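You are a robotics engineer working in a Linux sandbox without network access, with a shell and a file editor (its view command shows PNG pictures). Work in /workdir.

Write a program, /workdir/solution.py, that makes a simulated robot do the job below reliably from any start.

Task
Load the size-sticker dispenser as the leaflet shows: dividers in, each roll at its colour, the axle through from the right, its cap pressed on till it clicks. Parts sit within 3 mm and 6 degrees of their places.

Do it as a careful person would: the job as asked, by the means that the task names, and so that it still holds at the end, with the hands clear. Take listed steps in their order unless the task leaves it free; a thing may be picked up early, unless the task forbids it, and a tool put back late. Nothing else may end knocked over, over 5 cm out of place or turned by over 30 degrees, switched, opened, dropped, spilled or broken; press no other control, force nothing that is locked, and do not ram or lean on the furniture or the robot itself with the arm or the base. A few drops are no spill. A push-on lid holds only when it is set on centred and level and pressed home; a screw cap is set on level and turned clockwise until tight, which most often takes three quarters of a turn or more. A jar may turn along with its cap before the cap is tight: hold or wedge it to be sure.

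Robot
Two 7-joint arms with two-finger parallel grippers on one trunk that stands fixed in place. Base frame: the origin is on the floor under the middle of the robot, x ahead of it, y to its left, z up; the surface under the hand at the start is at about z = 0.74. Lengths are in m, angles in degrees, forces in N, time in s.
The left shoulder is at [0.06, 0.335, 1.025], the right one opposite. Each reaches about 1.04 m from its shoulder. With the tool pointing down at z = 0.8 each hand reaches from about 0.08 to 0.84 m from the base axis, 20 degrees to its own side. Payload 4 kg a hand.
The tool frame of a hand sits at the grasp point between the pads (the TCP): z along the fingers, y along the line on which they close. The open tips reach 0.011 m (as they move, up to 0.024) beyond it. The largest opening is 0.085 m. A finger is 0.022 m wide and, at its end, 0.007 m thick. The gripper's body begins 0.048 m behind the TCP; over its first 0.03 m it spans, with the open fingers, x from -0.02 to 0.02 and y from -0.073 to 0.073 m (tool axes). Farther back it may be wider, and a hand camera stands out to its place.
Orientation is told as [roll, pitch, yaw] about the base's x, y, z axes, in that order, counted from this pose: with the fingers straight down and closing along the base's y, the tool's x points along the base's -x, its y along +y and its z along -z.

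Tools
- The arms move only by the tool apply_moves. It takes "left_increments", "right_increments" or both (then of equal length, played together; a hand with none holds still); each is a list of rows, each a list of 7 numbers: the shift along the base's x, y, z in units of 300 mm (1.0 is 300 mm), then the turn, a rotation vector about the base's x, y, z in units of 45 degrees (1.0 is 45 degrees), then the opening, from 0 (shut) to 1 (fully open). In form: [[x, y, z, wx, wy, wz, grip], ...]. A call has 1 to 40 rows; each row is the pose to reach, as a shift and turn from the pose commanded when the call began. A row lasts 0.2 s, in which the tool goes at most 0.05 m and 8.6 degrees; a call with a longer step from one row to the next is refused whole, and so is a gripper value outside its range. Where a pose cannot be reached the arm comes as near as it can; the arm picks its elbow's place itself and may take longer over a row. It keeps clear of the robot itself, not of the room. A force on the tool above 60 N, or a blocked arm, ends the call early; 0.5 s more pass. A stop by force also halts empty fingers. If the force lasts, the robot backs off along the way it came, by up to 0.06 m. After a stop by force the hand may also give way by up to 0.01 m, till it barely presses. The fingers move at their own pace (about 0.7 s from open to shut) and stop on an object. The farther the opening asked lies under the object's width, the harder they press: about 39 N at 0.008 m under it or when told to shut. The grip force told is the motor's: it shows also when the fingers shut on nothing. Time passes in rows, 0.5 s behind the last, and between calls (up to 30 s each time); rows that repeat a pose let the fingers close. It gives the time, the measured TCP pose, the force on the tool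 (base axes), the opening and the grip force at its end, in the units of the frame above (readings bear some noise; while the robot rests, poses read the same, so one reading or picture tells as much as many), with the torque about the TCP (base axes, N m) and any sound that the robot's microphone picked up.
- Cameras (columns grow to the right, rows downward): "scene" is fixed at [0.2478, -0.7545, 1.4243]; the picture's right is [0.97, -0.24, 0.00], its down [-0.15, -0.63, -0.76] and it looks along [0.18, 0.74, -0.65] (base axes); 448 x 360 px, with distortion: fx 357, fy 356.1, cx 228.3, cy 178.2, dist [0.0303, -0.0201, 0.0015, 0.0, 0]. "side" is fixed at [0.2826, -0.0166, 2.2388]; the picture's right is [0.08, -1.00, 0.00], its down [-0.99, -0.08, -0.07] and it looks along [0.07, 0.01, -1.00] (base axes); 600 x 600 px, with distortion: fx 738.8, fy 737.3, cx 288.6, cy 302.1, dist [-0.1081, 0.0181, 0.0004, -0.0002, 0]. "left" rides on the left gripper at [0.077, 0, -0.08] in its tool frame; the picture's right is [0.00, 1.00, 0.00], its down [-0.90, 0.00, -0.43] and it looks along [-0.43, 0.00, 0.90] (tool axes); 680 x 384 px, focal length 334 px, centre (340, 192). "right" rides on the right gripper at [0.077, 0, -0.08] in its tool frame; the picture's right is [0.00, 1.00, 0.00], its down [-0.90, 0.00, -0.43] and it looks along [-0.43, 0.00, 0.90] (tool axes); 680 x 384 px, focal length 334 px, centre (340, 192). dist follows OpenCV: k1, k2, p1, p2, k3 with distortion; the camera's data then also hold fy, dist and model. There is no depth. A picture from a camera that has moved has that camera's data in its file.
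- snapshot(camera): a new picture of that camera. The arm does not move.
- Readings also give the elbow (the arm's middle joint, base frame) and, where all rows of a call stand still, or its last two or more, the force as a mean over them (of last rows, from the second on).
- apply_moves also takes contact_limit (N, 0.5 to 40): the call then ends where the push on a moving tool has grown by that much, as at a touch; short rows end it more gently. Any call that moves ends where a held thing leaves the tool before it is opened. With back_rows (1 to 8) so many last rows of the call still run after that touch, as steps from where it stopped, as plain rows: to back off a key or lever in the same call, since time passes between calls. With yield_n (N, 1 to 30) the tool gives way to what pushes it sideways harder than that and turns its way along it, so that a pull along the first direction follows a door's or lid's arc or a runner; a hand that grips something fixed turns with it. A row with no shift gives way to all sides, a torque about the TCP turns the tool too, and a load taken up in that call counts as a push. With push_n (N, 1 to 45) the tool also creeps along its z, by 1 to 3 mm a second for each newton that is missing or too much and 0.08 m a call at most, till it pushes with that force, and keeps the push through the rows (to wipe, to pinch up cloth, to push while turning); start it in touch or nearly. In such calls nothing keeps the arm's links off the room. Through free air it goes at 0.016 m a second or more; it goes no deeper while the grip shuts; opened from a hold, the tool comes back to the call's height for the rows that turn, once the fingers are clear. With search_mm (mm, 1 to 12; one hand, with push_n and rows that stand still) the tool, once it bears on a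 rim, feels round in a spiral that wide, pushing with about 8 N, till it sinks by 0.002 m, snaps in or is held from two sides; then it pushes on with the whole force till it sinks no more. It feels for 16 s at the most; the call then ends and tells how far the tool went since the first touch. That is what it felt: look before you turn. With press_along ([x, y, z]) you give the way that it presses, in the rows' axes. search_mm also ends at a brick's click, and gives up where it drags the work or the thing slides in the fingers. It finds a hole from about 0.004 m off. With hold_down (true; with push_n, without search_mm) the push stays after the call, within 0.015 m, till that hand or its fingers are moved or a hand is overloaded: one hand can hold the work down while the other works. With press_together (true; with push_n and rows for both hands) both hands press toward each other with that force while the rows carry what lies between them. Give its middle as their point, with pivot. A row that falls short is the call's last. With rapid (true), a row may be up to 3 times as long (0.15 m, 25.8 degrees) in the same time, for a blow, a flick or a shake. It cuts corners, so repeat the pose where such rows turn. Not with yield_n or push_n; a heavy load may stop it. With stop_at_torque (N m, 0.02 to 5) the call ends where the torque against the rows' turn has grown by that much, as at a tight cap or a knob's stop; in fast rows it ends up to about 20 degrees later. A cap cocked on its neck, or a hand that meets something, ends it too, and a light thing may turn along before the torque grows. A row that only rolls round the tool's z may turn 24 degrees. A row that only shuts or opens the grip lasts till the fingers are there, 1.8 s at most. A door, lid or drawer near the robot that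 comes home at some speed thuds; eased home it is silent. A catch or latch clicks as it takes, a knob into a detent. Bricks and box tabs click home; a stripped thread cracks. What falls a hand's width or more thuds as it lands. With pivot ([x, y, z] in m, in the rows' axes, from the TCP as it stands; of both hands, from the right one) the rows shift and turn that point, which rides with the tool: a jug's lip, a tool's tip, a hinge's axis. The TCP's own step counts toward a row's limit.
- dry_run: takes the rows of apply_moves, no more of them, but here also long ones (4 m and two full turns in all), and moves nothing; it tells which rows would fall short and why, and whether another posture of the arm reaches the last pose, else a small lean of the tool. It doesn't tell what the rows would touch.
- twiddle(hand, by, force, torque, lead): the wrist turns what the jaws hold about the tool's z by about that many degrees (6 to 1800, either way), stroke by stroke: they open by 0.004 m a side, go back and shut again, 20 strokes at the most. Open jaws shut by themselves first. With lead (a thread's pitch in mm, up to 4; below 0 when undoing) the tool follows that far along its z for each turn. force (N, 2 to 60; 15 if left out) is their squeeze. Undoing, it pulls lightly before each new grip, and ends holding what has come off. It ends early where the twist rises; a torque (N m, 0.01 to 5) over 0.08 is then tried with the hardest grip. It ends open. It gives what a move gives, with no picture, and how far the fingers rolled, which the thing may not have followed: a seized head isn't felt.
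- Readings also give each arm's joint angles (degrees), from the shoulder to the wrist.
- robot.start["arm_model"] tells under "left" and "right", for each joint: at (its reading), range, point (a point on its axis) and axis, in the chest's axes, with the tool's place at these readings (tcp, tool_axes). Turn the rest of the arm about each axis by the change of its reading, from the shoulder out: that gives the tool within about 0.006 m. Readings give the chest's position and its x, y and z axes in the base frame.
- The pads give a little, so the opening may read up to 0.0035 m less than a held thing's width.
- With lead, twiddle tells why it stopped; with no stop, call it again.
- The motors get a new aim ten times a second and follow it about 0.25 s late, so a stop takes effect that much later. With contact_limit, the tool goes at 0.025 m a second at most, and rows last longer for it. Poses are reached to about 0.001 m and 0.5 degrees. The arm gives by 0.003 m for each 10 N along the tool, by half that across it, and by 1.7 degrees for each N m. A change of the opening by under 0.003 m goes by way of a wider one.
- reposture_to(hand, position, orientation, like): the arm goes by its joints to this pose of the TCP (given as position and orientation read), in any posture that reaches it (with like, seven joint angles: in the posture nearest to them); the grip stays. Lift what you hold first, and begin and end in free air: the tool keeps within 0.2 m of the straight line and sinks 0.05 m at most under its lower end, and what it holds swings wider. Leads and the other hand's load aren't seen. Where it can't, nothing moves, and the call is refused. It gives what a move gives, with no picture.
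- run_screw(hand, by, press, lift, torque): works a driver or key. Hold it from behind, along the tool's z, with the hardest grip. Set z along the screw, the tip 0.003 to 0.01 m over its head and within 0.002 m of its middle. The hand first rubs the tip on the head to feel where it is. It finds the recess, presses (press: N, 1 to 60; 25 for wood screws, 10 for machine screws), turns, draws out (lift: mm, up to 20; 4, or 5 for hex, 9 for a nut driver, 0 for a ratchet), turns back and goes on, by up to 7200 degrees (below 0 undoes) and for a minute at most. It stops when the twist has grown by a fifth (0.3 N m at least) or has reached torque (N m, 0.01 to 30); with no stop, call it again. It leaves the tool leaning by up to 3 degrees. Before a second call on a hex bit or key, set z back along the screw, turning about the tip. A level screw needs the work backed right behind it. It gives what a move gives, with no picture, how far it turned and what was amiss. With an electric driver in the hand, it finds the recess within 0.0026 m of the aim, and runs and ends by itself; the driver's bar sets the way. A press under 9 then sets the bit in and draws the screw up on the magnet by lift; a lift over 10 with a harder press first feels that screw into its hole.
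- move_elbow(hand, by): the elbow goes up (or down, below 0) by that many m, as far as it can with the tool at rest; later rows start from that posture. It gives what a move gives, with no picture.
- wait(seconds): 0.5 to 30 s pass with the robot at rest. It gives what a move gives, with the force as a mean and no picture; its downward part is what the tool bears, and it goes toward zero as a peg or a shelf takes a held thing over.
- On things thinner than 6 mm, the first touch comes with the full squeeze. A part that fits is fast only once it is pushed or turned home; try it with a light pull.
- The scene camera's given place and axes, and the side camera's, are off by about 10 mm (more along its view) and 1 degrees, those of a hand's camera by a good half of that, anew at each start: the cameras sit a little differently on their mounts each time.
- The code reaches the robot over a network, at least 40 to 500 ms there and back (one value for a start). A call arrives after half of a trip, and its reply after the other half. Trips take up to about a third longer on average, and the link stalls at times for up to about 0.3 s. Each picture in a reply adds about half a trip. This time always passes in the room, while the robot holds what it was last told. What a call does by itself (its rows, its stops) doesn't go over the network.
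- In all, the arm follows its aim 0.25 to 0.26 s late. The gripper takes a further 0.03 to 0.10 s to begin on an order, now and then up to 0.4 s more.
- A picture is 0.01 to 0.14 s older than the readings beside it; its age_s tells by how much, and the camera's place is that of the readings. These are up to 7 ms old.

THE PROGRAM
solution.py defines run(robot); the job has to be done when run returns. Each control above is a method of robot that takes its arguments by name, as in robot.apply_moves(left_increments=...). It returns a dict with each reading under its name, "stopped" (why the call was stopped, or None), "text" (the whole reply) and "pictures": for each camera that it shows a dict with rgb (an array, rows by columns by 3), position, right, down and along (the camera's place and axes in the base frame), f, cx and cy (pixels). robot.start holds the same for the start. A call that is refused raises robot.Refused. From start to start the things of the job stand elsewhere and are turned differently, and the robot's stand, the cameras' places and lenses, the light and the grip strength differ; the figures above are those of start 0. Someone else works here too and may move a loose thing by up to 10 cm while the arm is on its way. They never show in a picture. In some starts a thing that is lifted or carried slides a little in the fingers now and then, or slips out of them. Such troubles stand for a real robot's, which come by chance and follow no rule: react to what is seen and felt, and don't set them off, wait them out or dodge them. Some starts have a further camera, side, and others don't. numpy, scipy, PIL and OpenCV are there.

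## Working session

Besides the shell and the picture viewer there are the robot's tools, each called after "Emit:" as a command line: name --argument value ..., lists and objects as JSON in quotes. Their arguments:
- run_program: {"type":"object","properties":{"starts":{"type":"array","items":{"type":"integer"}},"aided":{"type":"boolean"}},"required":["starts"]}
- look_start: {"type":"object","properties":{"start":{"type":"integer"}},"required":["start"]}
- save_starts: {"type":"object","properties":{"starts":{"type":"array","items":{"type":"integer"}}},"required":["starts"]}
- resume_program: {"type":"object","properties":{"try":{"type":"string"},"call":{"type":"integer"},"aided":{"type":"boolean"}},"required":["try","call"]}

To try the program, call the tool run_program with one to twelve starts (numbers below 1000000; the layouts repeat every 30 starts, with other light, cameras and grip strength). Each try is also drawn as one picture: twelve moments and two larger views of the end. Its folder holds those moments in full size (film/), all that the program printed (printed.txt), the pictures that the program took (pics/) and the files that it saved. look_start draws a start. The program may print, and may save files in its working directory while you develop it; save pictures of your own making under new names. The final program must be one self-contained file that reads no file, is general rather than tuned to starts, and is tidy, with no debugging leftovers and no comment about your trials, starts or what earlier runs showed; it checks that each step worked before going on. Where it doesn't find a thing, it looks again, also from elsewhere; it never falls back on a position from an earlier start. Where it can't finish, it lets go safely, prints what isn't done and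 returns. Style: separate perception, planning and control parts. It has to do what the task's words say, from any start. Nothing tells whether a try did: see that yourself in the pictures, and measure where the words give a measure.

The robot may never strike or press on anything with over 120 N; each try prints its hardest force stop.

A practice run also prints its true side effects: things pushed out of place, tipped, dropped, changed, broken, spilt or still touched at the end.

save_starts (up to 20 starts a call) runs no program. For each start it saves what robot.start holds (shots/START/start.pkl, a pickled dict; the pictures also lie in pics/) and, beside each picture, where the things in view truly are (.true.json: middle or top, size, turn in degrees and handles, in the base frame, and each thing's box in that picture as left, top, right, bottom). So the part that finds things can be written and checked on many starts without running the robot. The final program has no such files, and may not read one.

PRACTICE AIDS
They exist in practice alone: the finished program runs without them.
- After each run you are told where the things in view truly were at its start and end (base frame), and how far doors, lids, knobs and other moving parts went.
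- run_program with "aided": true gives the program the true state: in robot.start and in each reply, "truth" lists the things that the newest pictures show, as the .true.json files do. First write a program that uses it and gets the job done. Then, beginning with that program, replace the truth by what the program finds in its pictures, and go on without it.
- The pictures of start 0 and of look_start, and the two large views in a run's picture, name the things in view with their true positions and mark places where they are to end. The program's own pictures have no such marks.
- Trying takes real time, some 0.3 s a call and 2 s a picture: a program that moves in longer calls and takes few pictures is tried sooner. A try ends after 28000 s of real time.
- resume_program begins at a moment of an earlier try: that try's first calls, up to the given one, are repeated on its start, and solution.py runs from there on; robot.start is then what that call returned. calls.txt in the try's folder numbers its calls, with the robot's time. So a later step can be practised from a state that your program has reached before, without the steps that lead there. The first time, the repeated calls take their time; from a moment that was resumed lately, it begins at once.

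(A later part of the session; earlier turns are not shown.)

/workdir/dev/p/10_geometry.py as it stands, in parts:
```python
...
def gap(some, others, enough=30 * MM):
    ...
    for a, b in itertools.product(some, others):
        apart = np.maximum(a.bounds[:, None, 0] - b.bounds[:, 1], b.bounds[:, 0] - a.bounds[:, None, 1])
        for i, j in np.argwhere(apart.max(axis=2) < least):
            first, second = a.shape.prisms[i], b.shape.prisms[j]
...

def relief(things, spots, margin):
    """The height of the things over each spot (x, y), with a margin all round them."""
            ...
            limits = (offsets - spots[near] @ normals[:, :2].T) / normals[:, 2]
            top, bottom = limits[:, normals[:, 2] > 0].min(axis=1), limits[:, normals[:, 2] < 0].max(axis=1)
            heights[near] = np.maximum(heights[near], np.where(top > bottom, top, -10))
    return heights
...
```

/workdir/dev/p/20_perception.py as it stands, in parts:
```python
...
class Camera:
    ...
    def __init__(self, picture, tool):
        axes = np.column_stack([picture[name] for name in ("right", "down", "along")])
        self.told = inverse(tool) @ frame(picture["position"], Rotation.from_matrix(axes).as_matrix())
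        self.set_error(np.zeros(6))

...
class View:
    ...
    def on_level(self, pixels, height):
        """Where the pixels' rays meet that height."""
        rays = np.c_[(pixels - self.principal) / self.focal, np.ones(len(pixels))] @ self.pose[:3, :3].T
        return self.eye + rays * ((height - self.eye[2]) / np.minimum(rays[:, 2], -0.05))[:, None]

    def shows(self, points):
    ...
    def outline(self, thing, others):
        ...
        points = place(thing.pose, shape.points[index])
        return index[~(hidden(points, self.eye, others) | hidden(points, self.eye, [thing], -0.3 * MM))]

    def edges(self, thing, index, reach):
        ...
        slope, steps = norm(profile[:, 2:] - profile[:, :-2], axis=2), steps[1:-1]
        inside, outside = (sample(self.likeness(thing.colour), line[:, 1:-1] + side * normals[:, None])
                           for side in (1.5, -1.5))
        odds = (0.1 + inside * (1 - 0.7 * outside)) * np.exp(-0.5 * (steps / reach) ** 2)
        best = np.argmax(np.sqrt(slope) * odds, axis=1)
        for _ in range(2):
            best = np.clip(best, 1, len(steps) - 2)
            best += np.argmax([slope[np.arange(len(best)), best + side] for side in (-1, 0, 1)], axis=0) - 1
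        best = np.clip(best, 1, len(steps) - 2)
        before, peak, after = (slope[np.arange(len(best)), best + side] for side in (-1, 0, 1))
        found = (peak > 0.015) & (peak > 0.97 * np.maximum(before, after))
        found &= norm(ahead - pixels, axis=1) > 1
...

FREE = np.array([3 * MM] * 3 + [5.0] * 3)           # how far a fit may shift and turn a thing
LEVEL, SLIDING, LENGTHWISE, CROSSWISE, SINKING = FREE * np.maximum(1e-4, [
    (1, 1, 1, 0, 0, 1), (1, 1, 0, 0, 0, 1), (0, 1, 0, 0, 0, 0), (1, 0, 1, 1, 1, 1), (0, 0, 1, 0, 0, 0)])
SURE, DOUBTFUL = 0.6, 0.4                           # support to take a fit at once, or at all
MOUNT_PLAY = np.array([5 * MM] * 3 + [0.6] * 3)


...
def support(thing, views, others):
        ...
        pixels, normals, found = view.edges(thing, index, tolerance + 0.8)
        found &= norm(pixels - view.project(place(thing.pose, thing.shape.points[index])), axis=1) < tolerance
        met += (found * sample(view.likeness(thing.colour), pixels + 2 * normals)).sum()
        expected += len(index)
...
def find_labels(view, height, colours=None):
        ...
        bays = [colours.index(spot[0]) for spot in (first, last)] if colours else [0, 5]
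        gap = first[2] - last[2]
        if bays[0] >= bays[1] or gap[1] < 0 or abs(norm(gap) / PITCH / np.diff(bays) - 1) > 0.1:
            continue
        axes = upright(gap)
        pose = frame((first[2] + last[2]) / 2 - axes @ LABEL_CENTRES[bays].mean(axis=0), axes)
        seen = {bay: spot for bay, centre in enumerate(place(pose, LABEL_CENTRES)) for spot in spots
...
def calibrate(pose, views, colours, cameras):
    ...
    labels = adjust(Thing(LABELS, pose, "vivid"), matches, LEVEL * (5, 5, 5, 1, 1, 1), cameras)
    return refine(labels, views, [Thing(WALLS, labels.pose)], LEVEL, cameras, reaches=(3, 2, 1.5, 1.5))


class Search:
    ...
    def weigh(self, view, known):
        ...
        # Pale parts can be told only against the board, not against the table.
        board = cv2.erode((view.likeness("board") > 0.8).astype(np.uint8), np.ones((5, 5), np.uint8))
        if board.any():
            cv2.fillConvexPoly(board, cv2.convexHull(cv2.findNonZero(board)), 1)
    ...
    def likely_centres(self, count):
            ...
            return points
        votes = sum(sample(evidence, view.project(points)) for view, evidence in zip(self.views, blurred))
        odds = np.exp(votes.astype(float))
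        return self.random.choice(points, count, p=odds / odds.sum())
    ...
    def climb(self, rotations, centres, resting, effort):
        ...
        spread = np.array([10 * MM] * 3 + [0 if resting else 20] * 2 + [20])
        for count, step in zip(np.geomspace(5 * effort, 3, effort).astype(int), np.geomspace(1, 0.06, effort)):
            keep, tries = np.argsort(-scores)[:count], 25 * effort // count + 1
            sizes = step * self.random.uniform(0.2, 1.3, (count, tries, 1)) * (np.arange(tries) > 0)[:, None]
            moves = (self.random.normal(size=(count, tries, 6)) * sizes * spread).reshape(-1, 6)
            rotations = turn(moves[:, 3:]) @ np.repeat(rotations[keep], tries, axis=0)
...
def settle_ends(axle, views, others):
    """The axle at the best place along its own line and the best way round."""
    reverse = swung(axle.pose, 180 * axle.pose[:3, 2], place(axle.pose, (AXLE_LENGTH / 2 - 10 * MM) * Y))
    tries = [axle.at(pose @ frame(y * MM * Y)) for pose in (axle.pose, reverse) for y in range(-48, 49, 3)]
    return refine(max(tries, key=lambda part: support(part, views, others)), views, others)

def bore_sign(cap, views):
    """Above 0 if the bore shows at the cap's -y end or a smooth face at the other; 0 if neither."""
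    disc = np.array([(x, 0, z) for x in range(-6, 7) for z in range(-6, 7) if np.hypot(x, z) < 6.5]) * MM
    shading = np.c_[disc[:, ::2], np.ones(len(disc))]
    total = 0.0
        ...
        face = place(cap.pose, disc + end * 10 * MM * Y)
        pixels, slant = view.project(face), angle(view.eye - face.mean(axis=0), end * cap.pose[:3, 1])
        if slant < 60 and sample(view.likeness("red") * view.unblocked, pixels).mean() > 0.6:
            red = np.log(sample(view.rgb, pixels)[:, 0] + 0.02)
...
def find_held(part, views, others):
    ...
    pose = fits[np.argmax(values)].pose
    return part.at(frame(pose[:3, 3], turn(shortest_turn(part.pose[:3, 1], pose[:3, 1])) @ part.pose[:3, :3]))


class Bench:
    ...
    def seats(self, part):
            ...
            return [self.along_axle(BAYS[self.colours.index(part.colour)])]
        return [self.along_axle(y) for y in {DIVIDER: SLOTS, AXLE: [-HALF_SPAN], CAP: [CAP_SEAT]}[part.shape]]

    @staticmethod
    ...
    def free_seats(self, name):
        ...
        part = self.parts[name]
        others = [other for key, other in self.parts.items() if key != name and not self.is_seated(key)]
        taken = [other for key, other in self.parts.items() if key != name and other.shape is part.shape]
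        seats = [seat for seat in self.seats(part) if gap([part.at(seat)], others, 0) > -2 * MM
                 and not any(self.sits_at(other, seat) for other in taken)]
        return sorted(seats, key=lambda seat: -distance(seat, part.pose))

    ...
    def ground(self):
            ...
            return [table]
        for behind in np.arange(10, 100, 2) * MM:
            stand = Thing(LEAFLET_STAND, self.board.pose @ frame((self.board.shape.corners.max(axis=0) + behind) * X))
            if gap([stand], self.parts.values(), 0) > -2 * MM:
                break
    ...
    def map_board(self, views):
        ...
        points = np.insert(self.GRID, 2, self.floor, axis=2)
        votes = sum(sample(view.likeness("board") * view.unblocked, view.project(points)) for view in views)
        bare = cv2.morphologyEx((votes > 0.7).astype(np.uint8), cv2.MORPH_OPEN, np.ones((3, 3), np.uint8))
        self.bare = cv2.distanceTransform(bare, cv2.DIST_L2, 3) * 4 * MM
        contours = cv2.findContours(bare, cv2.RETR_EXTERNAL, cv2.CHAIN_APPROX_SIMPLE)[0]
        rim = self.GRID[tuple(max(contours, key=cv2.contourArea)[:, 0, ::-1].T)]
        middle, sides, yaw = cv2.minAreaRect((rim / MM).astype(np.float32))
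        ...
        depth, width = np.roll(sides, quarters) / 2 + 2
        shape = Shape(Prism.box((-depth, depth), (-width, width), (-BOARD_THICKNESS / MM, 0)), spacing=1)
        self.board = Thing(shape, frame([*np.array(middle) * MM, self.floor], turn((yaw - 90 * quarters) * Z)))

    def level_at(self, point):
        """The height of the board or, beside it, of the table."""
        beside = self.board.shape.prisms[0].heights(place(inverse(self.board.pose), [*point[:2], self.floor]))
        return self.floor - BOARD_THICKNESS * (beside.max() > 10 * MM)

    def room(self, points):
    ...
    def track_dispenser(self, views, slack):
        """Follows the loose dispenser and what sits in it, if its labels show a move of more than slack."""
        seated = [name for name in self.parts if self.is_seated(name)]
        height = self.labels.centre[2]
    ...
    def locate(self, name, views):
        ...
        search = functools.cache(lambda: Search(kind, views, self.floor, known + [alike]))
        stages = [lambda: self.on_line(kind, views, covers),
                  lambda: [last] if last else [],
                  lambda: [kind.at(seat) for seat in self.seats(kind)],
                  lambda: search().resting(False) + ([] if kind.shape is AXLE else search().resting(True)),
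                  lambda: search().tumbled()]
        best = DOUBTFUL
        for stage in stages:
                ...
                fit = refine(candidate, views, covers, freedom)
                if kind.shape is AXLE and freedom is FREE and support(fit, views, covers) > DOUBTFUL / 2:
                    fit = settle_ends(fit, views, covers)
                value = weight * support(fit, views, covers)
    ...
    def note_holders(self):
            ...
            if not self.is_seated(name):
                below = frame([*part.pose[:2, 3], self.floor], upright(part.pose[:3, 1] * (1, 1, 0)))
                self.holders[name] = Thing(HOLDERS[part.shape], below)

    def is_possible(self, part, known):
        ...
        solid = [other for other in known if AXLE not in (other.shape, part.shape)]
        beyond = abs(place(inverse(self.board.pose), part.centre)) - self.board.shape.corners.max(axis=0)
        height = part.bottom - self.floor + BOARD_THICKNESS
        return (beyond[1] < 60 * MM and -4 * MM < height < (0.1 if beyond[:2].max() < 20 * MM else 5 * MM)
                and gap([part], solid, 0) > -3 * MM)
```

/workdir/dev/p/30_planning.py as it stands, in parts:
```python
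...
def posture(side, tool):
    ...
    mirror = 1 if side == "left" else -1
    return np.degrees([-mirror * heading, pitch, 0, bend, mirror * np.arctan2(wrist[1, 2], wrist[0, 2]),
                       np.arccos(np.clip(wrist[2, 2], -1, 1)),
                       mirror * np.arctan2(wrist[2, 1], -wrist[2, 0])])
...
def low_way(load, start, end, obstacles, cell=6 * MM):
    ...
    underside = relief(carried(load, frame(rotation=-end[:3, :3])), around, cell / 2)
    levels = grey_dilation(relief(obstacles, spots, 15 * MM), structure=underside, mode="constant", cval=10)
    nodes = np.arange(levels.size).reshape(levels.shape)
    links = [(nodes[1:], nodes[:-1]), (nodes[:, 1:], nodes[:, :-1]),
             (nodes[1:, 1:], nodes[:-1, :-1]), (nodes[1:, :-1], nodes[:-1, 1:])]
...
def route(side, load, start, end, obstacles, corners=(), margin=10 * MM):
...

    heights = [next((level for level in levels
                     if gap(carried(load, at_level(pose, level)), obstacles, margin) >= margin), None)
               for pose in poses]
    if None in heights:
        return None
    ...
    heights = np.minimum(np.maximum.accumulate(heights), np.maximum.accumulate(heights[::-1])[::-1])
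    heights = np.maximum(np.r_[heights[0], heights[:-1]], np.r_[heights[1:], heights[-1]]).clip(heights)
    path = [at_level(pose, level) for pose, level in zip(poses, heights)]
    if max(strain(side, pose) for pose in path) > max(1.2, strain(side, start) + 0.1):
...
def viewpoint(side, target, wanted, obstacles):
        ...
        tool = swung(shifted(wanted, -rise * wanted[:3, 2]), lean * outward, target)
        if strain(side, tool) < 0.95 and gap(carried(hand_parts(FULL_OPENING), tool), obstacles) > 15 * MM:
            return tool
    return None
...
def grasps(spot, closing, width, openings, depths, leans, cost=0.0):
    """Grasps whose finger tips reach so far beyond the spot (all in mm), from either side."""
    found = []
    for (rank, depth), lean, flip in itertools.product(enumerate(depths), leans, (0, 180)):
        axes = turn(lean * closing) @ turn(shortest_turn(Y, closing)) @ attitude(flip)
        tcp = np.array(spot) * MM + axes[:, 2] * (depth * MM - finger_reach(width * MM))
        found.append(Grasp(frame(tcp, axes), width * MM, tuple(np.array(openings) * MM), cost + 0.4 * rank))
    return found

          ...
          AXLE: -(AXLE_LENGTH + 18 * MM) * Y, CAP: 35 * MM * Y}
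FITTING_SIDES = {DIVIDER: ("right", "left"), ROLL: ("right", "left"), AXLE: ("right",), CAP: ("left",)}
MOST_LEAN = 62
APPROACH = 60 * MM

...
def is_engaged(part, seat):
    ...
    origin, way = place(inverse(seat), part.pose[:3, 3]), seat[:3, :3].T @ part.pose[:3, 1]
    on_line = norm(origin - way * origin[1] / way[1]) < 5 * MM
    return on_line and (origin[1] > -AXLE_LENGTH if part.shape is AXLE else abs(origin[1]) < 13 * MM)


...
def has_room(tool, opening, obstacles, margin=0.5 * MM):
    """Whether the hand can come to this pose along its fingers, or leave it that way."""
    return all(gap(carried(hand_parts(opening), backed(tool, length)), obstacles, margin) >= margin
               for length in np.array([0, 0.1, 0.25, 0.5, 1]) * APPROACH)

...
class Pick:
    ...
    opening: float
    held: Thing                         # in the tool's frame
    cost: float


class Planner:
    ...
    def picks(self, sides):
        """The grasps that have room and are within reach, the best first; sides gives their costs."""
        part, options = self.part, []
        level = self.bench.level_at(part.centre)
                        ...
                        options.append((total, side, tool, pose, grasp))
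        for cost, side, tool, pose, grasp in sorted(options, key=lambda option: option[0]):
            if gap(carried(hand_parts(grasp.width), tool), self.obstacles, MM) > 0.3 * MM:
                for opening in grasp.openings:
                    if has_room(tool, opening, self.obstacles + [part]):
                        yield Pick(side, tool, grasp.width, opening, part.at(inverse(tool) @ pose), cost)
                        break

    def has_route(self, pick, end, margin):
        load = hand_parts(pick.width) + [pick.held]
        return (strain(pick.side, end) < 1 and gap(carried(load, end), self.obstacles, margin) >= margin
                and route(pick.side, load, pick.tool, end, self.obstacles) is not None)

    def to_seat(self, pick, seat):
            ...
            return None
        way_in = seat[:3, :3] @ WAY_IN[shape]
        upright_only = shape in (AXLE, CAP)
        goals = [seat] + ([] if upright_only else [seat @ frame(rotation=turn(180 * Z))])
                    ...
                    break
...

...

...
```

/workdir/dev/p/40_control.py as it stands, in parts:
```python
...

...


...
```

```bash
cd /workdir/dev; cp -r p old/p031; ./mk.sh; python3 - <<'E'
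import ast,re,collections
src=open('/workdir/solution.py').read()
t=ast.parse(src)
names=collections.Counter(re.findall(r'[A-Za-z_]\w*',src))
defs=set()
for n in ast.walk(t):
    if isinstance(n,(ast.FunctionDef,ast.ClassDef)): defs.add(n.name)
    elif isinstance(n,ast.Name) and isinstance(n.ctx,ast.Store): defs.add(n.id)
    elif isinstance(n,ast.Attribute) and isinstance(n.ctx,ast.Store): defs.add(n.attr)
    elif isinstance(n,ast.alias): defs.add((n.asname or n.name).split('.')[0])
    elif isinstance(n,ast.arg): defs.add(n.arg)
print([d for d in defs if names[d]<2])
# unused locals / args
for f in ast.walk(t):
    if isinstance(f,ast.FunctionDef):
        st={n.id for n in ast.walk(f) if isinstance(n,ast.Name) and isinstance(n.ctx,ast.Store)}|{a.arg for a in f.args.args+f.args.kwonlyargs}
        ld={n.id for n in ast.walk(f) if isinstance(n,ast.Name) and isinstance(n.ctx,ast.Load)}
        if st-ld-{'_','self'}: print(f.name,st-ld-{'_','self'})
L=src.split('\n')
for w in (100,105,110): print(w,sum(len(l)>w for l in L))
for i,l in enumerate(L):
    if len(l)>100: print(i+1,len(l),l.strip()[:60])
E
```

```text
1751 ../solution.py
[]
100 77
105 35
110 11
193 104 apart = np.maximum(a.bounds[:, None, 0] - b.bounds[:, 1], b.
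215 108 top, bottom = limits[:, normals[:, 2] > 0].min(axis=1), limi
354 102 self.told = inverse(tool) @ frame(picture["position"], Rotat
388 104 rays = np.c_[(pixels - self.principal) / self.focal, np.ones
414 104 return index[~(hidden(points, self.eye, others) | hidden(poi
432 103 inside, outside = (sample(self.likeness(thing.colour), line[
438 108 best += np.argmax([slope[np.arange(len(best)), best + side] 
449 104 (1, 1, 1, 0, 0, 1), (1, 1, 0, 0, 0, 1), (0, 1, 0, 0, 0, 0), 
495 110 found &= norm(pixels - view.project(place(thing.pose, thing.
543 103 return refine(labels, views, [Thing(WALLS, labels.pose)], LE
564 101 board = cv2.erode((view.likeness("board") > 0.8).astype(np.u
581 106 votes = sum(sample(evidence, view.project(points)) for view,
618 111 for count, step in zip(np.geomspace(5 * effort, 3, effort).a
620 109 sizes = step * self.random.uniform(0.2, 1.3, (count, tries, 
649 105 reverse = swung(axle.pose, 180 * axle.pose[:3, 2], place(axl
650 107 tries = [axle.at(pose @ frame(y * MM * Y)) for pose in (axle
656 105 disc = np.array([(x, 0, z) for x in range(-6, 7) for z in ra
661 102 pixels, slant = view.project(face), angle(view.eye - face.me
681 110 return part.at(frame(pose[:3, 3], turn(shortest_turn(part.po
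710 110 return [self.along_axle(y) for y in {DIVIDER: SLOTS, AXLE: [
726 104 others = [other for key, other in self.parts.items() if key 
727 105 taken = [other for key, other in self.parts.items() if key !
743 118 stand = Thing(LEAFLET_STAND, self.board.pose @ frame((self.b
751 108 votes = sum(sample(view.likeness("board") * view.unblocked, 
752 106 bare = cv2.morphologyEx((votes > 0.7).astype(np.uint8), cv2.
759 105 shape = Shape(Prism.box((-depth, depth), (-width, width), (-
760 111 self.board = Thing(shape, frame([*np.array(middle) * MM, sel
764 110 beside = self.board.shape.prisms[0].heights(place(inverse(se
772 108 """Follows the loose dispenser and what sits in it, if its l
799 107 lambda: search().resting(False) + ([] if kind.shape is AXLE 
807 105 if kind.shape is AXLE and freedom is FREE and support(fit, v
826 101 below = frame([*part.pose[:2, 3], self.floor], upright(part.
832 105 beyond = abs(place(inverse(self.board.pose), part.centre)) -
834 106 return (beyond[1] < 60 * MM and -4 * MM < height < (0.1 if b
851 104 return np.degrees([-mirror * heading, pitch, 0, bend, mirror
892 108 levels = grey_dilation(relief(obstacles, spots, 15 * MM), st
919 102 if gap(carried(load, at_level(pose, level)), obstacles, marg
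925 104 heights = np.maximum(np.r_[heights[0], heights[:-1]], np.r_[
943 107 if strain(side, tool) < 0.95 and gap(carried(hand_parts(FULL
962 108 found.append(Grasp(frame(tcp, axes), width * MM, tuple(np.ar
987 103 FITTING_SIDES = {DIVIDER: ("right", "left"), ROLL: ("right",
1006 101 return on_line and (origin[1] > -AXLE_LENGTH if part.shape i
1045 102 """The grasps that have room and are within reach, the best 
1066 105 yield Pick(side, tool, grasp.width, opening, part.at(inverse
1071 104 return (strain(pick.side, end) < 1 and gap(carried(load, end
1089 106 if is_engaged(self.part, seat) or self.has_route(pick, shift
1109 112 costs = (norm(spots - pick.tool[:2, 3], axis=1) + norm(spots
1110 106 - 8 * room.clip(0, 40 * MM) + turn_between(turned, pick.tool
1115 114 handy = min(strain(side, frame(tool[:3, 3], attitude(180))) 
1116 104 if (max(handy, strain(pick.side, tool), strain(pick.side, ba
1118 104 and has_room(tool, release_opening(pick.width), self.obstacl
1202 104 return hand_parts(self.pick.width) + [self.pick.held] if sel
1228 101 path = list(itertools.takewhile(lambda row: turn_between(row
1269 101 """Rises, and goes by the joints to a height over the pose a
1275 103 "reposture_to", hand=self.side, position=pose[:3, 3].tolist(
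1299 104 self.pick = replace(pick, held=pick.held.at(shifted(pick.hel
1319 101 # From where the way in begins, the stops (mm from the seat)
1320 113 FEELING = {DIVIDER: [((0, 0, 18), CREEP)], ROLL: [((66, 0, 3
1321 110 NUDGES = {DIVIDER: [0 * Y, 0 * Y, 0.7 * Y, -0.7 * Y, 0.8 * X
1342 111 for radius, count in ((0.8, 6), (1.6, 12), (2.6, 16)) for wa
1354 109 return self.inward * place(inverse(self.line), (self.hand.po
1357 102 return self.hand.move(*((self.hand.tool_for(self.line @ fram
1378 108 if not self.move(*(stop for stop in stops if stop[0] > self.
1395 106 push.run([(-AXLE_LENGTH + 8 * MM, CREEP), (-24 * MM, NEAR), 
1440 111 PARKED = {"left": frame((0.33, 0.55, 1.05), attitude(180)), 
1447 103 FOR_CALIBRATION = [((0, 0.11, 0.13), 180, 0), ((0, -0.11, 0.
1531 102 views += self.look(place(pose, LABEL_CENTRES.mean(axis=0)), 
1532 103 labels = calibrate(pose, views, colours, [hand.camera for ha
1542 111 views = self.sweep(x=(0.04, 0, 0.07, -0.02)[self.surveys % 4
1591 103 self.bench.parts["cap"] = cap.at(cap.pose @ frame(rotation=t
1601 104 held = find_held(hand.pick.held.at(hand.pose @ hand.pick.hel
1608 104 """The parts that are not yet in place, by the leaflet's ste
1612 111 remoteness = distance(bench.parts[name].pose, bench.labels.p
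1616 112 steps = [name for name in bench.kit if bench.kit[name].shape
1666 102 """Brings the held part to where its way in begins, unless i
1674 104 self.check_held(hand, self.look(place(start, AXLE_LENGTH * Y
1709 109 hand.move((frame([*hand.aim[:2, 3], self.bench.floor], hand.
```

```bash
cd /workdir/dev; cat ed.py; cat > tidy1.py <<'E'
from ed import ed
ed('10_geometry.py',
'''        apart = np.maximum(a.bounds[:, None, 0] - b.bounds[:, 1], b.bounds[:, 0] - a.bounds[:, None, 1])
''','''        apart = np.maximum(a.bounds[:, None, 0] - b.bounds[:, 1],
                           b.bounds[:, 0] - a.bounds[:, None, 1])
''',
'''            top, bottom = limits[:, normals[:, 2] > 0].min(axis=1), limits[:, normals[:, 2] < 0].max(axis=1)
''','''            top = limits[:, normals[:, 2] > 0].min(axis=1)
            bottom = limits[:, normals[:, 2] < 0].max(axis=1)
''')
ed('20_perception.py',
'''        self.told = inverse(tool) @ frame(picture["position"], Rotation.from_matrix(axes).as_matrix())
''','''        pose = frame(picture["position"], Rotation.from_matrix(axes).as_matrix())
        self.told = inverse(tool) @ pose
''',
'''        rays = np.c_[(pixels - self.principal) / self.focal, np.ones(len(pixels))] @ self.pose[:3, :3].T
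''','''        rays = np.c_[(pixels - self.principal) / self.focal, np.ones(len(pixels))]
        rays = rays @ self.pose[:3, :3].T
''',
'''        return index[~(hidden(points, self.eye, others) | hidden(points, self.eye, [thing], -0.3 * MM))]
''','''        covered = hidden(points, self.eye, others) | hidden(points, self.eye, [thing], -0.3 * MM)
        return index[~covered]
''',
'''        inside, outside = (sample(self.likeness(thing.colour), line[:, 1:-1] + side * normals[:, None])
                           for side in (1.5, -1.5))
''','''        inside, outside = (
            sample(self.likeness(thing.colour), line[:, 1:-1] + side * normals[:, None])
            for side in (1.5, -1.5))
''',
'''        best = np.argmax(np.sqrt(slope) * odds, axis=1)
        for _ in range(2):
            best = np.clip(best, 1, len(steps) - 2)
            best += np.argmax([slope[np.arange(len(best)), best + side] for side in (-1, 0, 1)], axis=0) - 1
        best = np.clip(best, 1, len(steps) - 2)
        before, peak, after = (slope[np.arange(len(best)), best + side] for side in (-1, 0, 1))
''','''
        def slopes_round(best):
            return [slope[np.arange(len(best)), best + side] for side in (-1, 0, 1)]

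        best = np.argmax(np.sqrt(slope) * odds, axis=1).clip(1, len(steps) - 2)
        for _ in range(2):
            best = (best + np.argmax(slopes_round(best), axis=0) - 1).clip(1, len(steps) - 2)
        before, peak, after = slopes_round(best)
''',
'''FREE = np.array([3 * MM] * 3 + [5.0] * 3)           # how far a fit may shift and turn a thing
LEVEL, SLIDING, LENGTHWISE, CROSSWISE, SINKING = FREE * np.maximum(1e-4, [
    (1, 1, 1, 0, 0, 1), (1, 1, 0, 0, 0, 1), (0, 1, 0, 0, 0, 0), (1, 0, 1, 1, 1, 1), (0, 0, 1, 0, 0, 0)])
SURE, DOUBTFUL = 0.6, 0.4                           # support to take a fit at once, or at all
MOUNT_PLAY = np.array([5 * MM] * 3 + [0.6] * 3)
''','''def free_to(shift="", turn_about=""):
    """How far a fit may shift a thing along the base's axes and turn it about them."""
    allowed = [axis in axes for axes in (shift, turn_about) for axis in "xyz"]
    return np.array([3 * MM] * 3 + [5.0] * 3) * np.maximum(allowed, 1e-4)


FREE, LEVEL, SLIDING = free_to("xyz", "xyz"), free_to("xyz", "z"), free_to("xy", "z")
LENGTHWISE, CROSSWISE, SINKING = free_to("y"), free_to("xz", "xyz"), free_to("z")
MOUNT_PLAY = np.array([5 * MM] * 3 + [0.6] * 3)     # how far a camera may sit from where it is told
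SURE, DOUBTFUL = 0.6, 0.4                           # support to take a fit at once, or at all
''',
'''        found &= norm(pixels - view.project(place(thing.pose, thing.shape.points[index])), axis=1) < tolerance
''','''        predicted = view.project(place(thing.pose, thing.shape.points[index]))
        found &= norm(pixels - predicted, axis=1) < tolerance
''',
'''        gap = first[2] - last[2]
        if bays[0] >= bays[1] or gap[1] < 0 or abs(norm(gap) / PITCH / np.diff(bays) - 1) > 0.1:
            continue
        axes = upright(gap)
''','''        span = first[2] - last[2]
        if bays[0] >= bays[1] or span[1] < 0 or abs(norm(span) / PITCH / np.diff(bays) - 1) > 0.1:
            continue
        axes = upright(span)
''',
'''    return refine(labels, views, [Thing(WALLS, labels.pose)], LEVEL, cameras, reaches=(3, 2, 1.5, 1.5))
''','''    walls = Thing(WALLS, labels.pose)
    return refine(labels, views, [walls], LEVEL, cameras, reaches=(3, 2, 1.5, 1.5))
''',
'''        board = cv2.erode((view.likeness("board") > 0.8).astype(np.uint8), np.ones((5, 5), np.uint8))
''','''        board = (view.likeness("board") > 0.8).astype(np.uint8)
        board = cv2.erode(board, np.ones((5, 5), np.uint8))
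''',
'''        votes = sum(sample(evidence, view.project(points)) for view, evidence in zip(self.views, blurred))
''','''        votes = sum(sample(evidence, view.project(points))
                    for view, evidence in zip(self.views, blurred))
''',
'''        for count, step in zip(np.geomspace(5 * effort, 3, effort).astype(int), np.geomspace(1, 0.06, effort)):
            keep, tries = np.argsort(-scores)[:count], 25 * effort // count + 1
            sizes = step * self.random.uniform(0.2, 1.3, (count, tries, 1)) * (np.arange(tries) > 0)[:, None]
''','''        counts = np.geomspace(5 * effort, 3, effort).astype(int)
        for count, step in zip(counts, np.geomspace(1, 0.06, effort)):
            keep, tries = np.argsort(-scores)[:count], 25 * effort // count + 1
            sizes = step * self.random.uniform(0.2, 1.3, (count, tries, 1))
            sizes[:, 0] = 0
''',
'''    reverse = swung(axle.pose, 180 * axle.pose[:3, 2], place(axle.pose, (AXLE_LENGTH / 2 - 10 * MM) * Y))
    tries = [axle.at(pose @ frame(y * MM * Y)) for pose in (axle.pose, reverse) for y in range(-48, 49, 3)]
''','''    middle = place(axle.pose, (AXLE_LENGTH / 2 - 10 * MM) * Y)
    tries = [axle.at(pose @ frame(y * MM * Y))
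             for pose in (axle.pose, swung(axle.pose, 180 * axle.pose[:3, 2], middle))
             for y in range(-48, 49, 3)]
''',
'''    disc = np.array([(x, 0, z) for x in range(-6, 7) for z in range(-6, 7) if np.hypot(x, z) < 6.5]) * MM
''','''    disc = MM * np.array([(x, 0, z) for x in range(-6, 7) for z in range(-6, 7)
                          if np.hypot(x, z) < 6.5])
''',
'''        pixels, slant = view.project(face), angle(view.eye - face.mean(axis=0), end * cap.pose[:3, 1])
''','''        pixels = view.project(face)
        slant = angle(view.eye - face.mean(axis=0), end * cap.pose[:3, 1])
''',
'''    return part.at(frame(pose[:3, 3], turn(shortest_turn(part.pose[:3, 1], pose[:3, 1])) @ part.pose[:3, :3]))
''','''    tilt = turn(shortest_turn(part.pose[:3, 1], pose[:3, 1]))
    return part.at(frame(pose[:3, 3], tilt @ part.pose[:3, :3]))
''',
'''        return [self.along_axle(y) for y in {DIVIDER: SLOTS, AXLE: [-HALF_SPAN], CAP: [CAP_SEAT]}[part.shape]]
''','''        places = {DIVIDER: SLOTS, AXLE: [-HALF_SPAN], CAP: [CAP_SEAT]}[part.shape]
        return [self.along_axle(y) for y in places]
''',
'''        others = [other for key, other in self.parts.items() if key != name and not self.is_seated(key)]
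        taken = [other for key, other in self.parts.items() if key != name and other.shape is part.shape]
        seats = [seat for seat in self.seats(part) if gap([part.at(seat)], others, 0) > -2 * MM
                 and not any(self.sits_at(other, seat) for other in taken)]
''','''        others = {key: other for key, other in self.parts.items() if key != name}
        loose = [other for key, other in others.items() if not self.is_seated(key)]
        alike = [other for other in others.values() if other.shape is part.shape]
        seats = [seat for seat in self.seats(part) if gap([part.at(seat)], loose, 0) > -2 * MM
                 and not any(self.sits_at(other, seat) for other in alike)]
''',
'''        for behind in np.arange(10, 100, 2) * MM:
            stand = Thing(LEAFLET_STAND, self.board.pose @ frame((self.board.shape.corners.max(axis=0) + behind) * X))
''','''        for behind in self.board.shape.corners[:, 0].max() + np.arange(10, 100, 2) * MM:
            stand = Thing(LEAFLET_STAND, self.board.pose @ frame(behind * X))
''',
'''        votes = sum(sample(view.likeness("board") * view.unblocked, view.project(points)) for view in views)
        bare = cv2.morphologyEx((votes > 0.7).astype(np.uint8), cv2.MORPH_OPEN, np.ones((3, 3), np.uint8))
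''','''        votes = sum(sample(view.likeness("board") * view.unblocked, view.project(points))
                    for view in views)
        bare = (votes > 0.7).astype(np.uint8)
        bare = cv2.morphologyEx(bare, cv2.MORPH_OPEN, np.ones((3, 3), np.uint8))
''',
'''        shape = Shape(Prism.box((-depth, depth), (-width, width), (-BOARD_THICKNESS / MM, 0)), spacing=1)
        self.board = Thing(shape, frame([*np.array(middle) * MM, self.floor], turn((yaw - 90 * quarters) * Z)))
''','''        box = Prism.box((-depth, depth), (-width, width), (-BOARD_THICKNESS / MM, 0))
        pose = frame([*np.array(middle) * MM, self.floor], turn((yaw - 90 * quarters) * Z))
        self.board = Thing(Shape(box, spacing=1), pose)

    def beyond_board(self, point):
        """How far the point lies beyond the board's edges, along its x and its y."""
        local = place(inverse(self.board.pose), point)
        return (abs(local) - self.board.shape.corners.max(axis=0))[:2]
''',
'''        beside = self.board.shape.prisms[0].heights(place(inverse(self.board.pose), [*point[:2], self.floor]))
        return self.floor - BOARD_THICKNESS * (beside.max() > 10 * MM)
''','''        return self.floor - BOARD_THICKNESS * (self.beyond_board(point).max() > 10 * MM)
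''',
'''        """Follows the loose dispenser and what sits in it, if its labels show a move of more than slack."""
''','''        """Follows the dispenser and what sits in it, if its labels have moved by over slack."""
''',
'''        stages = [lambda: self.on_line(kind, views, covers),
                  lambda: [last] if last else [],
                  lambda: [kind.at(seat) for seat in self.seats(kind)],
                  lambda: search().resting(False) + ([] if kind.shape is AXLE else search().resting(True)),
                  lambda: search().tumbled()]
''','''        tippings = [False] if kind.shape is AXLE else [False, True]
        stages = [lambda: self.on_line(kind, views, covers),
                  lambda: [last] if last else [],
                  lambda: [kind.at(seat) for seat in self.seats(kind)],
                  lambda: [part for tipped in tippings for part in search().resting(tipped)],
                  lambda: search().tumbled()]
''',
'''                if kind.shape is AXLE and freedom is FREE and support(fit, views, covers) > DOUBTFUL / 2:
''','''                if (kind.shape is AXLE and freedom is FREE
                        and support(fit, views, covers) > DOUBTFUL / 2):
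''',
'''                below = frame([*part.pose[:2, 3], self.floor], upright(part.pose[:3, 1] * (1, 1, 0)))
''','''                axes = upright(part.pose[:3, 1] * (1, 1, 0))
                below = frame([*part.pose[:2, 3], self.floor], axes)
''',
'''        beyond = abs(place(inverse(self.board.pose), part.centre)) - self.board.shape.corners.max(axis=0)
        height = part.bottom - self.floor + BOARD_THICKNESS
        return (beyond[1] < 60 * MM and -4 * MM < height < (0.1 if beyond[:2].max() < 20 * MM else 5 * MM)
                and gap([part], solid, 0) > -3 * MM)
''','''        beyond = self.beyond_board(part.centre)
        height = part.bottom - self.floor + BOARD_THICKNESS
        highest = 0.1 if beyond.max() < 20 * MM else 5 * MM
        return (beyond[1] < 60 * MM and -4 * MM < height < highest
                and gap([part], solid, 0) > -3 * MM)
''')
ed('30_planning.py',
'''    return np.degrees([-mirror * heading, pitch, 0, bend, mirror * np.arctan2(wrist[1, 2], wrist[0, 2]),
''','''    return np.degrees([-mirror * heading, pitch, 0, bend,
                       mirror * np.arctan2(wrist[1, 2], wrist[0, 2]),
''',
'''    levels = grey_dilation(relief(obstacles, spots, 15 * MM), structure=underside, mode="constant", cval=10)
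''','''    levels = grey_dilation(relief(obstacles, spots, 15 * MM), structure=underside,
                           mode="constant", cval=10)
''',
'''    heights = [next((level for level in levels
                     if gap(carried(load, at_level(pose, level)), obstacles, margin) >= margin), None)
               for pose in poses]
''','''    def lowest_clear(pose):
        return next((level for level in levels
                     if is_clear(carried(load, at_level(pose, level)), obstacles, margin)), None)

    heights = [lowest_clear(pose) for pose in poses]
''',
'''    heights = np.maximum(np.r_[heights[0], heights[:-1]], np.r_[heights[1:], heights[-1]]).clip(heights)
''','''    heights = grey_dilation(heights, size=3, mode="nearest")
''',
'''        if strain(side, tool) < 0.95 and gap(carried(hand_parts(FULL_OPENING), tool), obstacles) > 15 * MM:
''','''        hand = carried(hand_parts(FULL_OPENING), tool)
        if strain(side, tool) < 0.95 and is_clear(hand, obstacles, 15 * MM):
''',
'''    found = []
    for (rank, depth)''','''    found, openings = [], tuple(np.array(openings) * MM)
    for (rank, depth)''',
'''        found.append(Grasp(frame(tcp, axes), width * MM, tuple(np.array(openings) * MM), cost + 0.4 * rank))
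''','''        found.append(Grasp(frame(tcp, axes), width * MM, openings, cost + 0.4 * rank))
''',
'''FITTING_SIDES = {DIVIDER: ("right", "left"), ROLL: ("right", "left"), AXLE: ("right",), CAP: ("left",)}
''','''FITTING_SIDES = {DIVIDER: ("right", "left"), ROLL: ("right", "left"),
                 AXLE: ("right",), CAP: ("left",)}
''',
'''    on_line = norm(origin - way * origin[1] / way[1]) < 5 * MM
    return on_line and (origin[1] > -AXLE_LENGTH if part.shape is AXLE else abs(origin[1]) < 13 * MM)
''','''    if norm(origin - way * origin[1] / way[1]) >= 5 * MM:
        return False
    return origin[1] > -AXLE_LENGTH if part.shape is AXLE else abs(origin[1]) < 13 * MM
''',
'''    return all(gap(carried(hand_parts(opening), backed(tool, length)), obstacles, margin) >= margin
''','''    return all(is_clear(carried(hand_parts(opening), backed(tool, length)), obstacles, margin)
''',
'''        """The grasps that have room and are within reach, the best first; sides gives their costs."""
''','''        """The grasps that have room and are in reach, the best first; sides gives their costs."""
''',
'''        for cost, side, tool, pose, grasp in sorted(options, key=lambda option: option[0]):
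            if gap(carried(hand_parts(grasp.width), tool), self.obstacles, MM) > 0.3 * MM:
                for opening in grasp.openings:
                    if has_room(tool, opening, self.obstacles + [part]):
                        yield Pick(side, tool, grasp.width, opening, part.at(inverse(tool) @ pose), cost)
                        break
''','''        for _, side, tool, pose, grasp in sorted(options, key=lambda option: option[0]):
            if is_clear(carried(hand_parts(grasp.width), tool), self.obstacles, 0.3 * MM):
                for opening in grasp.openings:
                    if has_room(tool, opening, self.obstacles + [part]):
                        yield Pick(side, tool, grasp.width, opening, part.at(inverse(tool) @ pose))
                        break
''',
'''    held: Thing                         # in the tool's frame
    cost: float
''','''    held: Thing                         # in the tool's frame
''',
'''        return (strain(pick.side, end) < 1 and gap(carried(load, end), self.obstacles, margin) >= margin
''','''        return (strain(pick.side, end) < 1 and is_clear(carried(load, end), self.obstacles, margin)
''',
'''        way_in = seat[:3, :3] @ WAY_IN[shape]
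''','''        way_in, engaged = seat[:3, :3] @ WAY_IN[shape], is_engaged(self.part, seat)
''',
'''                    if is_engaged(self.part, seat) or self.has_route(pick, shifted(tool, way_in), 2 * MM):
''','''                    if engaged or self.has_route(pick, shifted(tool, way_in), 2 * MM):
''',
'''    def to_board(self, pick, rests):
        """A pose in which to set the part down on the bare board, or None."""
        held, bench = pick.held, self.bench
        spots = bench.GRID[::4, ::4][bench.bare[::4, ::4] > 25 * MM]
        yaws = np.arange(-180, 180, 30)
        for rest in rests:
            if angle(rest @ held.pose[2, :3], -Z) > MOST_LEAN:
                continue
            resting = held.at(frame(rotation=rest))
            lying = shifted(resting.pose, -resting.centre * (1, 1, 0) - resting.bottom * Z)
            options = []
            for yaw in yaws:
                turned = frame(bench.floor * Z, turn(yaw * Z)) @ lying
                footprint = place(turned, held.shape.points[::3])[:, :2]
                room = bench.room(spots[:, None] + footprint).min(axis=1)
                costs = (norm(spots - pick.tool[:2, 3], axis=1) + norm(spots - bench.labels.pose[:2, 3], axis=1)
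                         - 8 * room.clip(0, 40 * MM) + turn_between(turned, pick.tool @ held.pose) / 1500)
                options += [(cost, shifted(turned, [*spot, 0]))
                            for cost, spot in zip(costs[room > 12 * MM], spots[room > 12 * MM])]
            for _, goal in sorted(options, key=lambda option: option[0]):
                tool = goal @ inverse(held.pose)
                handy = min(strain(side, frame(tool[:3, 3], attitude(180))) for side in FITTING_SIDES[held.shape])
                if (max(handy, strain(pick.side, tool), strain(pick.side, backed(tool, APPROACH))) < 0.9
                        and gap([held.at(goal)], bench.things(), 15 * MM) >= 15 * MM
                        and has_room(tool, release_opening(pick.width), self.obstacles, margin=0.1 * MM)
                        and self.has_route(pick, tool, -MM)):
                    return goal
        return None
''','''    def bare_places(self, pick, rest):
        """Poses in which the part would rest so on the bare board, the near and roomy first."""
        held, bench, options = pick.held, self.bench, []
        spots = bench.GRID[::4, ::4][bench.bare[::4, ::4] > 25 * MM]
        detours = sum(norm(spots - pose[:2, 3], axis=1) for pose in (pick.tool, bench.labels.pose))
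        resting = held.at(frame(rotation=rest))
        lying = shifted(resting.pose, -resting.centre * (1, 1, 0) - resting.bottom * Z)
        for yaw in range(-180, 180, 30):
            turned = frame(bench.floor * Z, turn(yaw * Z)) @ lying
            footprint = place(turned, held.shape.points[::3])[:, :2]
            room = bench.room(spots[:, None] + footprint).min(axis=1)
            costs = (detours - 8 * room.clip(0, 40 * MM)
                     + turn_between(turned, pick.tool @ held.pose) / 1500)
            options += [(cost, shifted(turned, [*spot, 0]))
                        for cost, spot in zip(costs[room > 12 * MM], spots[room > 12 * MM])]
        return [goal for _, goal in sorted(options, key=lambda option: option[0])]

    def to_board(self, pick, rests):
        """A pose in which to set the part down on the bare board, or None."""
        held, opening = pick.held, release_opening(pick.width)
        for rest in rests:
            if angle(rest @ held.pose[2, :3], -Z) > MOST_LEAN:
                continue
            for goal in self.bare_places(pick, rest):
                tool = goal @ inverse(held.pose)
                now = max(strain(pick.side, tool), strain(pick.side, backed(tool, APPROACH)))
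                later = min(strain(side, frame(tool[:3, 3], attitude(180)))
                            for side in FITTING_SIDES[held.shape])
                if (max(now, later) < 0.9
                        and is_clear([held.at(goal)], self.bench.things(), 15 * MM)
                        and has_room(tool, opening, self.obstacles, margin=0.1 * MM)
                        and self.has_route(pick, tool, -MM)):
                    return goal
        return None
''')
ed('10_geometry.py',
'''def relief(things, spots, margin):''','''def is_clear(some, others, margin):
    return gap(some, others, margin) >= margin


def relief(things, spots, margin):''')
ed('40_control.py',
'''        return hand_parts(self.pick.width) + [self.pick.held] if self.pick else hand_parts(self.opening)
''','''        if self.pick:
            return hand_parts(self.pick.width) + [self.pick.held]
        return hand_parts(self.opening)
''',
'''            path = list(itertools.takewhile(lambda row: turn_between(row, rows[0]) < 165, rows[:41]))
''','''            path = list(itertools.takewhile(lambda row: turn_between(row, rows[0]) < 165,
                                            rows[:MOST_ROWS + 1]))
''',
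'''TRAVEL, CARRY, NEAR, FINE, CREEP = np.array([45, 22, 5, 1.5, 0.8]) * MM        # length of a row
''','''TRAVEL, CARRY, NEAR, FINE, CREEP = np.array([45, 22, 5, 1.5, 0.8]) * MM        # length of a row
MOST_ROWS = 40
''',
'''        """Rises, and goes by the joints to a height over the pose at which nothing is in the way."""
''','''        """Rises, and goes by the joints to a height over the pose where nothing is in the way."""
''',
'''            "reposture_to", hand=self.side, position=pose[:3, 3].tolist(), orientation=angles.tolist(),
            like=posture(self.side, pose).tolist())
''','''            "reposture_to", hand=self.side, position=pose[:3, 3].tolist(),
            orientation=angles.tolist(), like=posture(self.side, pose).tolist())
''',
'''                self.pick = replace(pick, held=pick.held.at(shifted(pick.held.pose, -miss * (1, 0, 1))))
''','''                held = pick.held.at(shifted(pick.held.pose, -miss * (1, 0, 1)))
                self.pick = replace(pick, held=held)
''',
'''# From where the way in begins, the stops (mm from the seat) and row lengths that lead over the seat.
FEELING = {DIVIDER: [((0, 0, 18), CREEP)], ROLL: [((66, 0, 33), NEAR), ((52, 0, 33), CREEP), ((0, 0, 33), NEAR)]}
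NUDGES = {DIVIDER: [0 * Y, 0 * Y, 0.7 * Y, -0.7 * Y, 0.8 * X, -0.8 * X, 1.4 * Y, -1.4 * Y, 1.7 * X, -1.7 * X],
          ROLL: [0 * Y, Y, -Y, 8 * Z, 2 * Y + 8 * Z, -2 * Y + 8 * Z]}
''','''# From where the way in begins, the stops (mm from the seat) and row lengths that lead over it,
# and how far aside (mm) the part is tried when it is held up.
FEELING = {DIVIDER: [((0, 0, 18), CREEP)],
           ROLL: [((66, 0, 33), NEAR), ((52, 0, 33), CREEP), ((0, 0, 33), NEAR)]}
NUDGES = {DIVIDER: [0 * Y, 0 * Y, 0.7 * Y, -0.7 * Y, 0.8 * X, -0.8 * X,
                    1.4 * Y, -1.4 * Y, 1.7 * X, -1.7 * X],
          ROLL: [0 * Y, Y, -Y, 8 * Z, 2 * Y + 8 * Z, -2 * Y + 8 * Z]}
''',
'''PECKS = [radius * MM * np.array([np.sin(way), 0, -np.cos(way)])
         for radius, count in ((0.8, 6), (1.6, 12), (2.6, 16)) for way in np.arange(count) * 2 * np.pi / count]
''','''# Rings of spots across the axle's line at which a hole is felt for.
PECKS = [radius * MM * np.array([np.sin(way), 0, -np.cos(way)])
         for radius, count in ((0.8, 6), (1.6, 12), (2.6, 16))
         for way in np.arange(count) * 2 * np.pi / count]
''',
'''        return self.inward * place(inverse(self.line), (self.hand.pose @ self.hand.pick.held.pose)[:3, 3])[1]
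''','''        return self.inward * (inverse(self.line) @ self.hand.pose @ self.hand.pick.held.pose)[1, 3]
''',
'''        return self.hand.move(*((self.hand.tool_for(self.line @ frame(self.inward * depth * Y)), step)
                                for depth, step in stops), touch=touch)
''','''        stops = [(self.hand.tool_for(self.line @ frame(self.inward * depth * Y)), step)
                 for depth, step in stops]
        return self.hand.move(*stops, touch=touch)
''',
'''            if not self.move(*(stop for stop in stops if stop[0] > self.depth)) or self.depth > near_enough:
''','''            touched = self.move(*(stop for stop in stops if stop[0] > self.depth))
            if not touched or self.depth > near_enough:
''',
'''        push.run([(-AXLE_LENGTH + 8 * MM, CREEP), (-24 * MM, NEAR), (8 * MM, CREEP)], near_enough=-4 * MM)
    except Setback:
        if hand.pick:
            push.withdraw()
        raise
''','''        push.run([(-AXLE_LENGTH + 8 * MM, CREEP), (-24 * MM, NEAR), (8 * MM, CREEP)],
                 near_enough=-4 * MM)
    except Setback:
        if hand.pick:
            push.withdraw()
        raise
''')
ed('50_job.py',
'''PARKED = {"left": frame((0.33, 0.55, 1.05), attitude(180)), "right": frame((0.33, -0.55, 1.05), attitude(180))}
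''','''PARKED = {"left": frame((0.33, 0.55, 1.05), attitude(180)),
          "right": frame((0.33, -0.55, 1.05), attitude(180))}
''',
'''FOR_CALIBRATION = [((0, 0.11, 0.13), 180, 0), ((0, -0.11, 0.13), 180, 0), ((-0.03, 0, 0.13), 180, -25),
                   ((0.04, 0, 0.22), 180, 0), ((0, 0, 0.14), 270, 0), ((0, 0, 0.14), 90, 0)]
''','''FOR_CALIBRATION = [((0, 0.11, 0.13), 180, 0), ((0, -0.11, 0.13), 180, 0),
                   ((-0.03, 0, 0.13), 180, -25), ((0.04, 0, 0.22), 180, 0),
                   ((0, 0, 0.14), 270, 0), ((0, 0, 0.14), 90, 0)]
''',
'''                for side in ("right", "left"):
                    views += self.look(place(pose, LABEL_CENTRES.mean(axis=0)), FOR_CALIBRATION, side)
                labels = calibrate(pose, views, colours, [hand.camera for hand in self.hands.values()])
''','''                middle = place(pose, LABEL_CENTRES.mean(axis=0))
                for side in ("right", "left"):
                    views += self.look(middle, FOR_CALIBRATION, side)
                cameras = [hand.camera for hand in self.hands.values()]
                labels = calibrate(pose, views, colours, cameras)
''',
'''        views = self.sweep(x=(0.04, 0, 0.07, -0.02)[self.surveys % 4], swing=0, ys=np.linspace(0.36, -0.36, 7))
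''','''        ys = np.linspace(0.36, -0.36, 7)
        views = self.sweep(x=(0.04, 0, 0.07, -0.02)[self.surveys % 4], ys=ys, swing=0)
''',
'''self.sweep(x=0.15, swing=-20, ys=np.linspace(-0.36, 0.36, 7))''','''self.sweep(x=0.15, ys=ys[::-1], swing=-20)''',
'''def sweep(self, x, swing, ys):''','''def sweep(self, x, ys, swing):''',
'''                self.bench.parts["cap"] = cap.at(cap.pose @ frame(rotation=turn(180 * (sign < 0) * Z)))
                return
''','''                if sign < 0:
                    self.bench.parts["cap"] = cap.at(cap.pose @ frame(rotation=turn(180 * Z)))
                return
''',
'''        held = find_held(hand.pick.held.at(hand.pose @ hand.pick.held.pose), views, self.bench.things())
''','''        expected = hand.pick.held.at(hand.pose @ hand.pick.held.pose)
        held = find_held(expected, views, self.bench.things())
''',
'''        """The parts that are not yet in place, by the leaflet's steps and in each the nearest first."""
''','''        """The parts not yet in place, by the leaflet's steps and in each the nearest first."""
''',
'''            remoteness = distance(bench.parts[name].pose, bench.labels.pose) if name in bench.parts else np.inf
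            return self.put_off[name], remoteness

        rolls = [f"{colour} roll" for colour in bench.colours]
        steps = [name for name in bench.kit if bench.kit[name].shape is DIVIDER], rolls[:3], rolls[3:], ["axle"]
''','''            part = bench.parts.get(name)
            return self.put_off[name], distance(part.pose, bench.labels.pose) if part else np.inf

        dividers = [name for name, part in bench.kit.items() if part.shape is DIVIDER]
        rolls = [f"{colour} roll" for colour in bench.colours]
        steps = dividers, rolls[:3], rolls[3:], ["axle"]
''',
'''        """Brings the held part to where its way in begins, unless it is past that, and puts it in."""
''','''        """Brings the held part to where its way in begins, if not past that, and puts it in."""
''',
'''                self.check_held(hand, self.look(place(start, AXLE_LENGTH * Y), BESIDE_THE_AXLE, "left"))
''','''                tip = place(start, AXLE_LENGTH * Y)
                self.check_held(hand, self.look(tip, BESIDE_THE_AXLE, "left"))
''',
'''                with contextlib.suppress(Setback):
                    hand.move((frame([*hand.aim[:2, 3], self.bench.floor], hand.aim[:3, :3]), NEAR), touch=2)
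''','''                below = frame([*hand.aim[:2, 3], self.bench.floor], hand.aim[:3, :3])
                with contextlib.suppress(Setback):
                    hand.move((below, NEAR), touch=2)
''')
E
python3 tidy1.py; sed -i 's/lean %.0f cost %.2f -> /lean %.0f cost -> /; s/lean_of(p.tool),p.cost,/lean_of(p.tool),/' spy.py; grep -n "\.cost" p/*.py t_p.py; ./mk.sh; awk 'length>100{print NR": "length": "$0}' ../solution.py
```

```text
def ed(p,*pairs):
    p='/workdir/dev/p/'+p if not p.startswith('/') else p
    s=open(p).read()
    for a,b in zip(pairs[::2],pairs[1::2]):
        assert s.count(a)==1,(s.count(a),a)
        s=s.replace(a,b)
    open(p,'w').write(s)
p/30_planning.py:224:                cost = grasp.cost + lean_of(tool) / 30
t_p.py:15:    return '%s w%.0f o%.0f yaw %.0f lean %.0f cost %.2f -> %s yaw %.0f lean %.0f drop %s strain %.2f %.2f'%(p.side,p.width/MM,p.opening/MM,yaw_and_lean(p.tool)[0],lean_of(p.tool),p.cost,((goal[:3,3]-B)/MM).round(),yaw_and_lean(put)[0],lean_of(put),drop,strain(p.side,p.tool),strain(p.side,put))
1827 ../solution.py
```

```bash
cd /workdir/dev; sed -i 's/ cost %.2f -> / -> /; s/lean_of(p.tool),p.cost,/lean_of(p.tool),/' t_p.py; ./mk.sh spy.py; python3 -c "
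import sys; sys.path.insert(0,'/workdir'); import os; os.chdir('/tmp'); import solution; print(solution.FREE, solution.LEVEL, solution.CROSSWISE, solution.SINKING, solution.SLIDING, solution.LENGTHWISE)"; cat /tmp/log.txt
```

```text
1901 ../solution.py
[0. 0. 0. 5. 5. 5.] [0. 0. 0. 0. 0. 5.] [0. 0. 0. 5. 5. 5.] [0. 0. 0. 0. 0. 0.] [0. 0. 0. 0. 0. 5.] [0. 0. 0. 0. 0. 0.]
```

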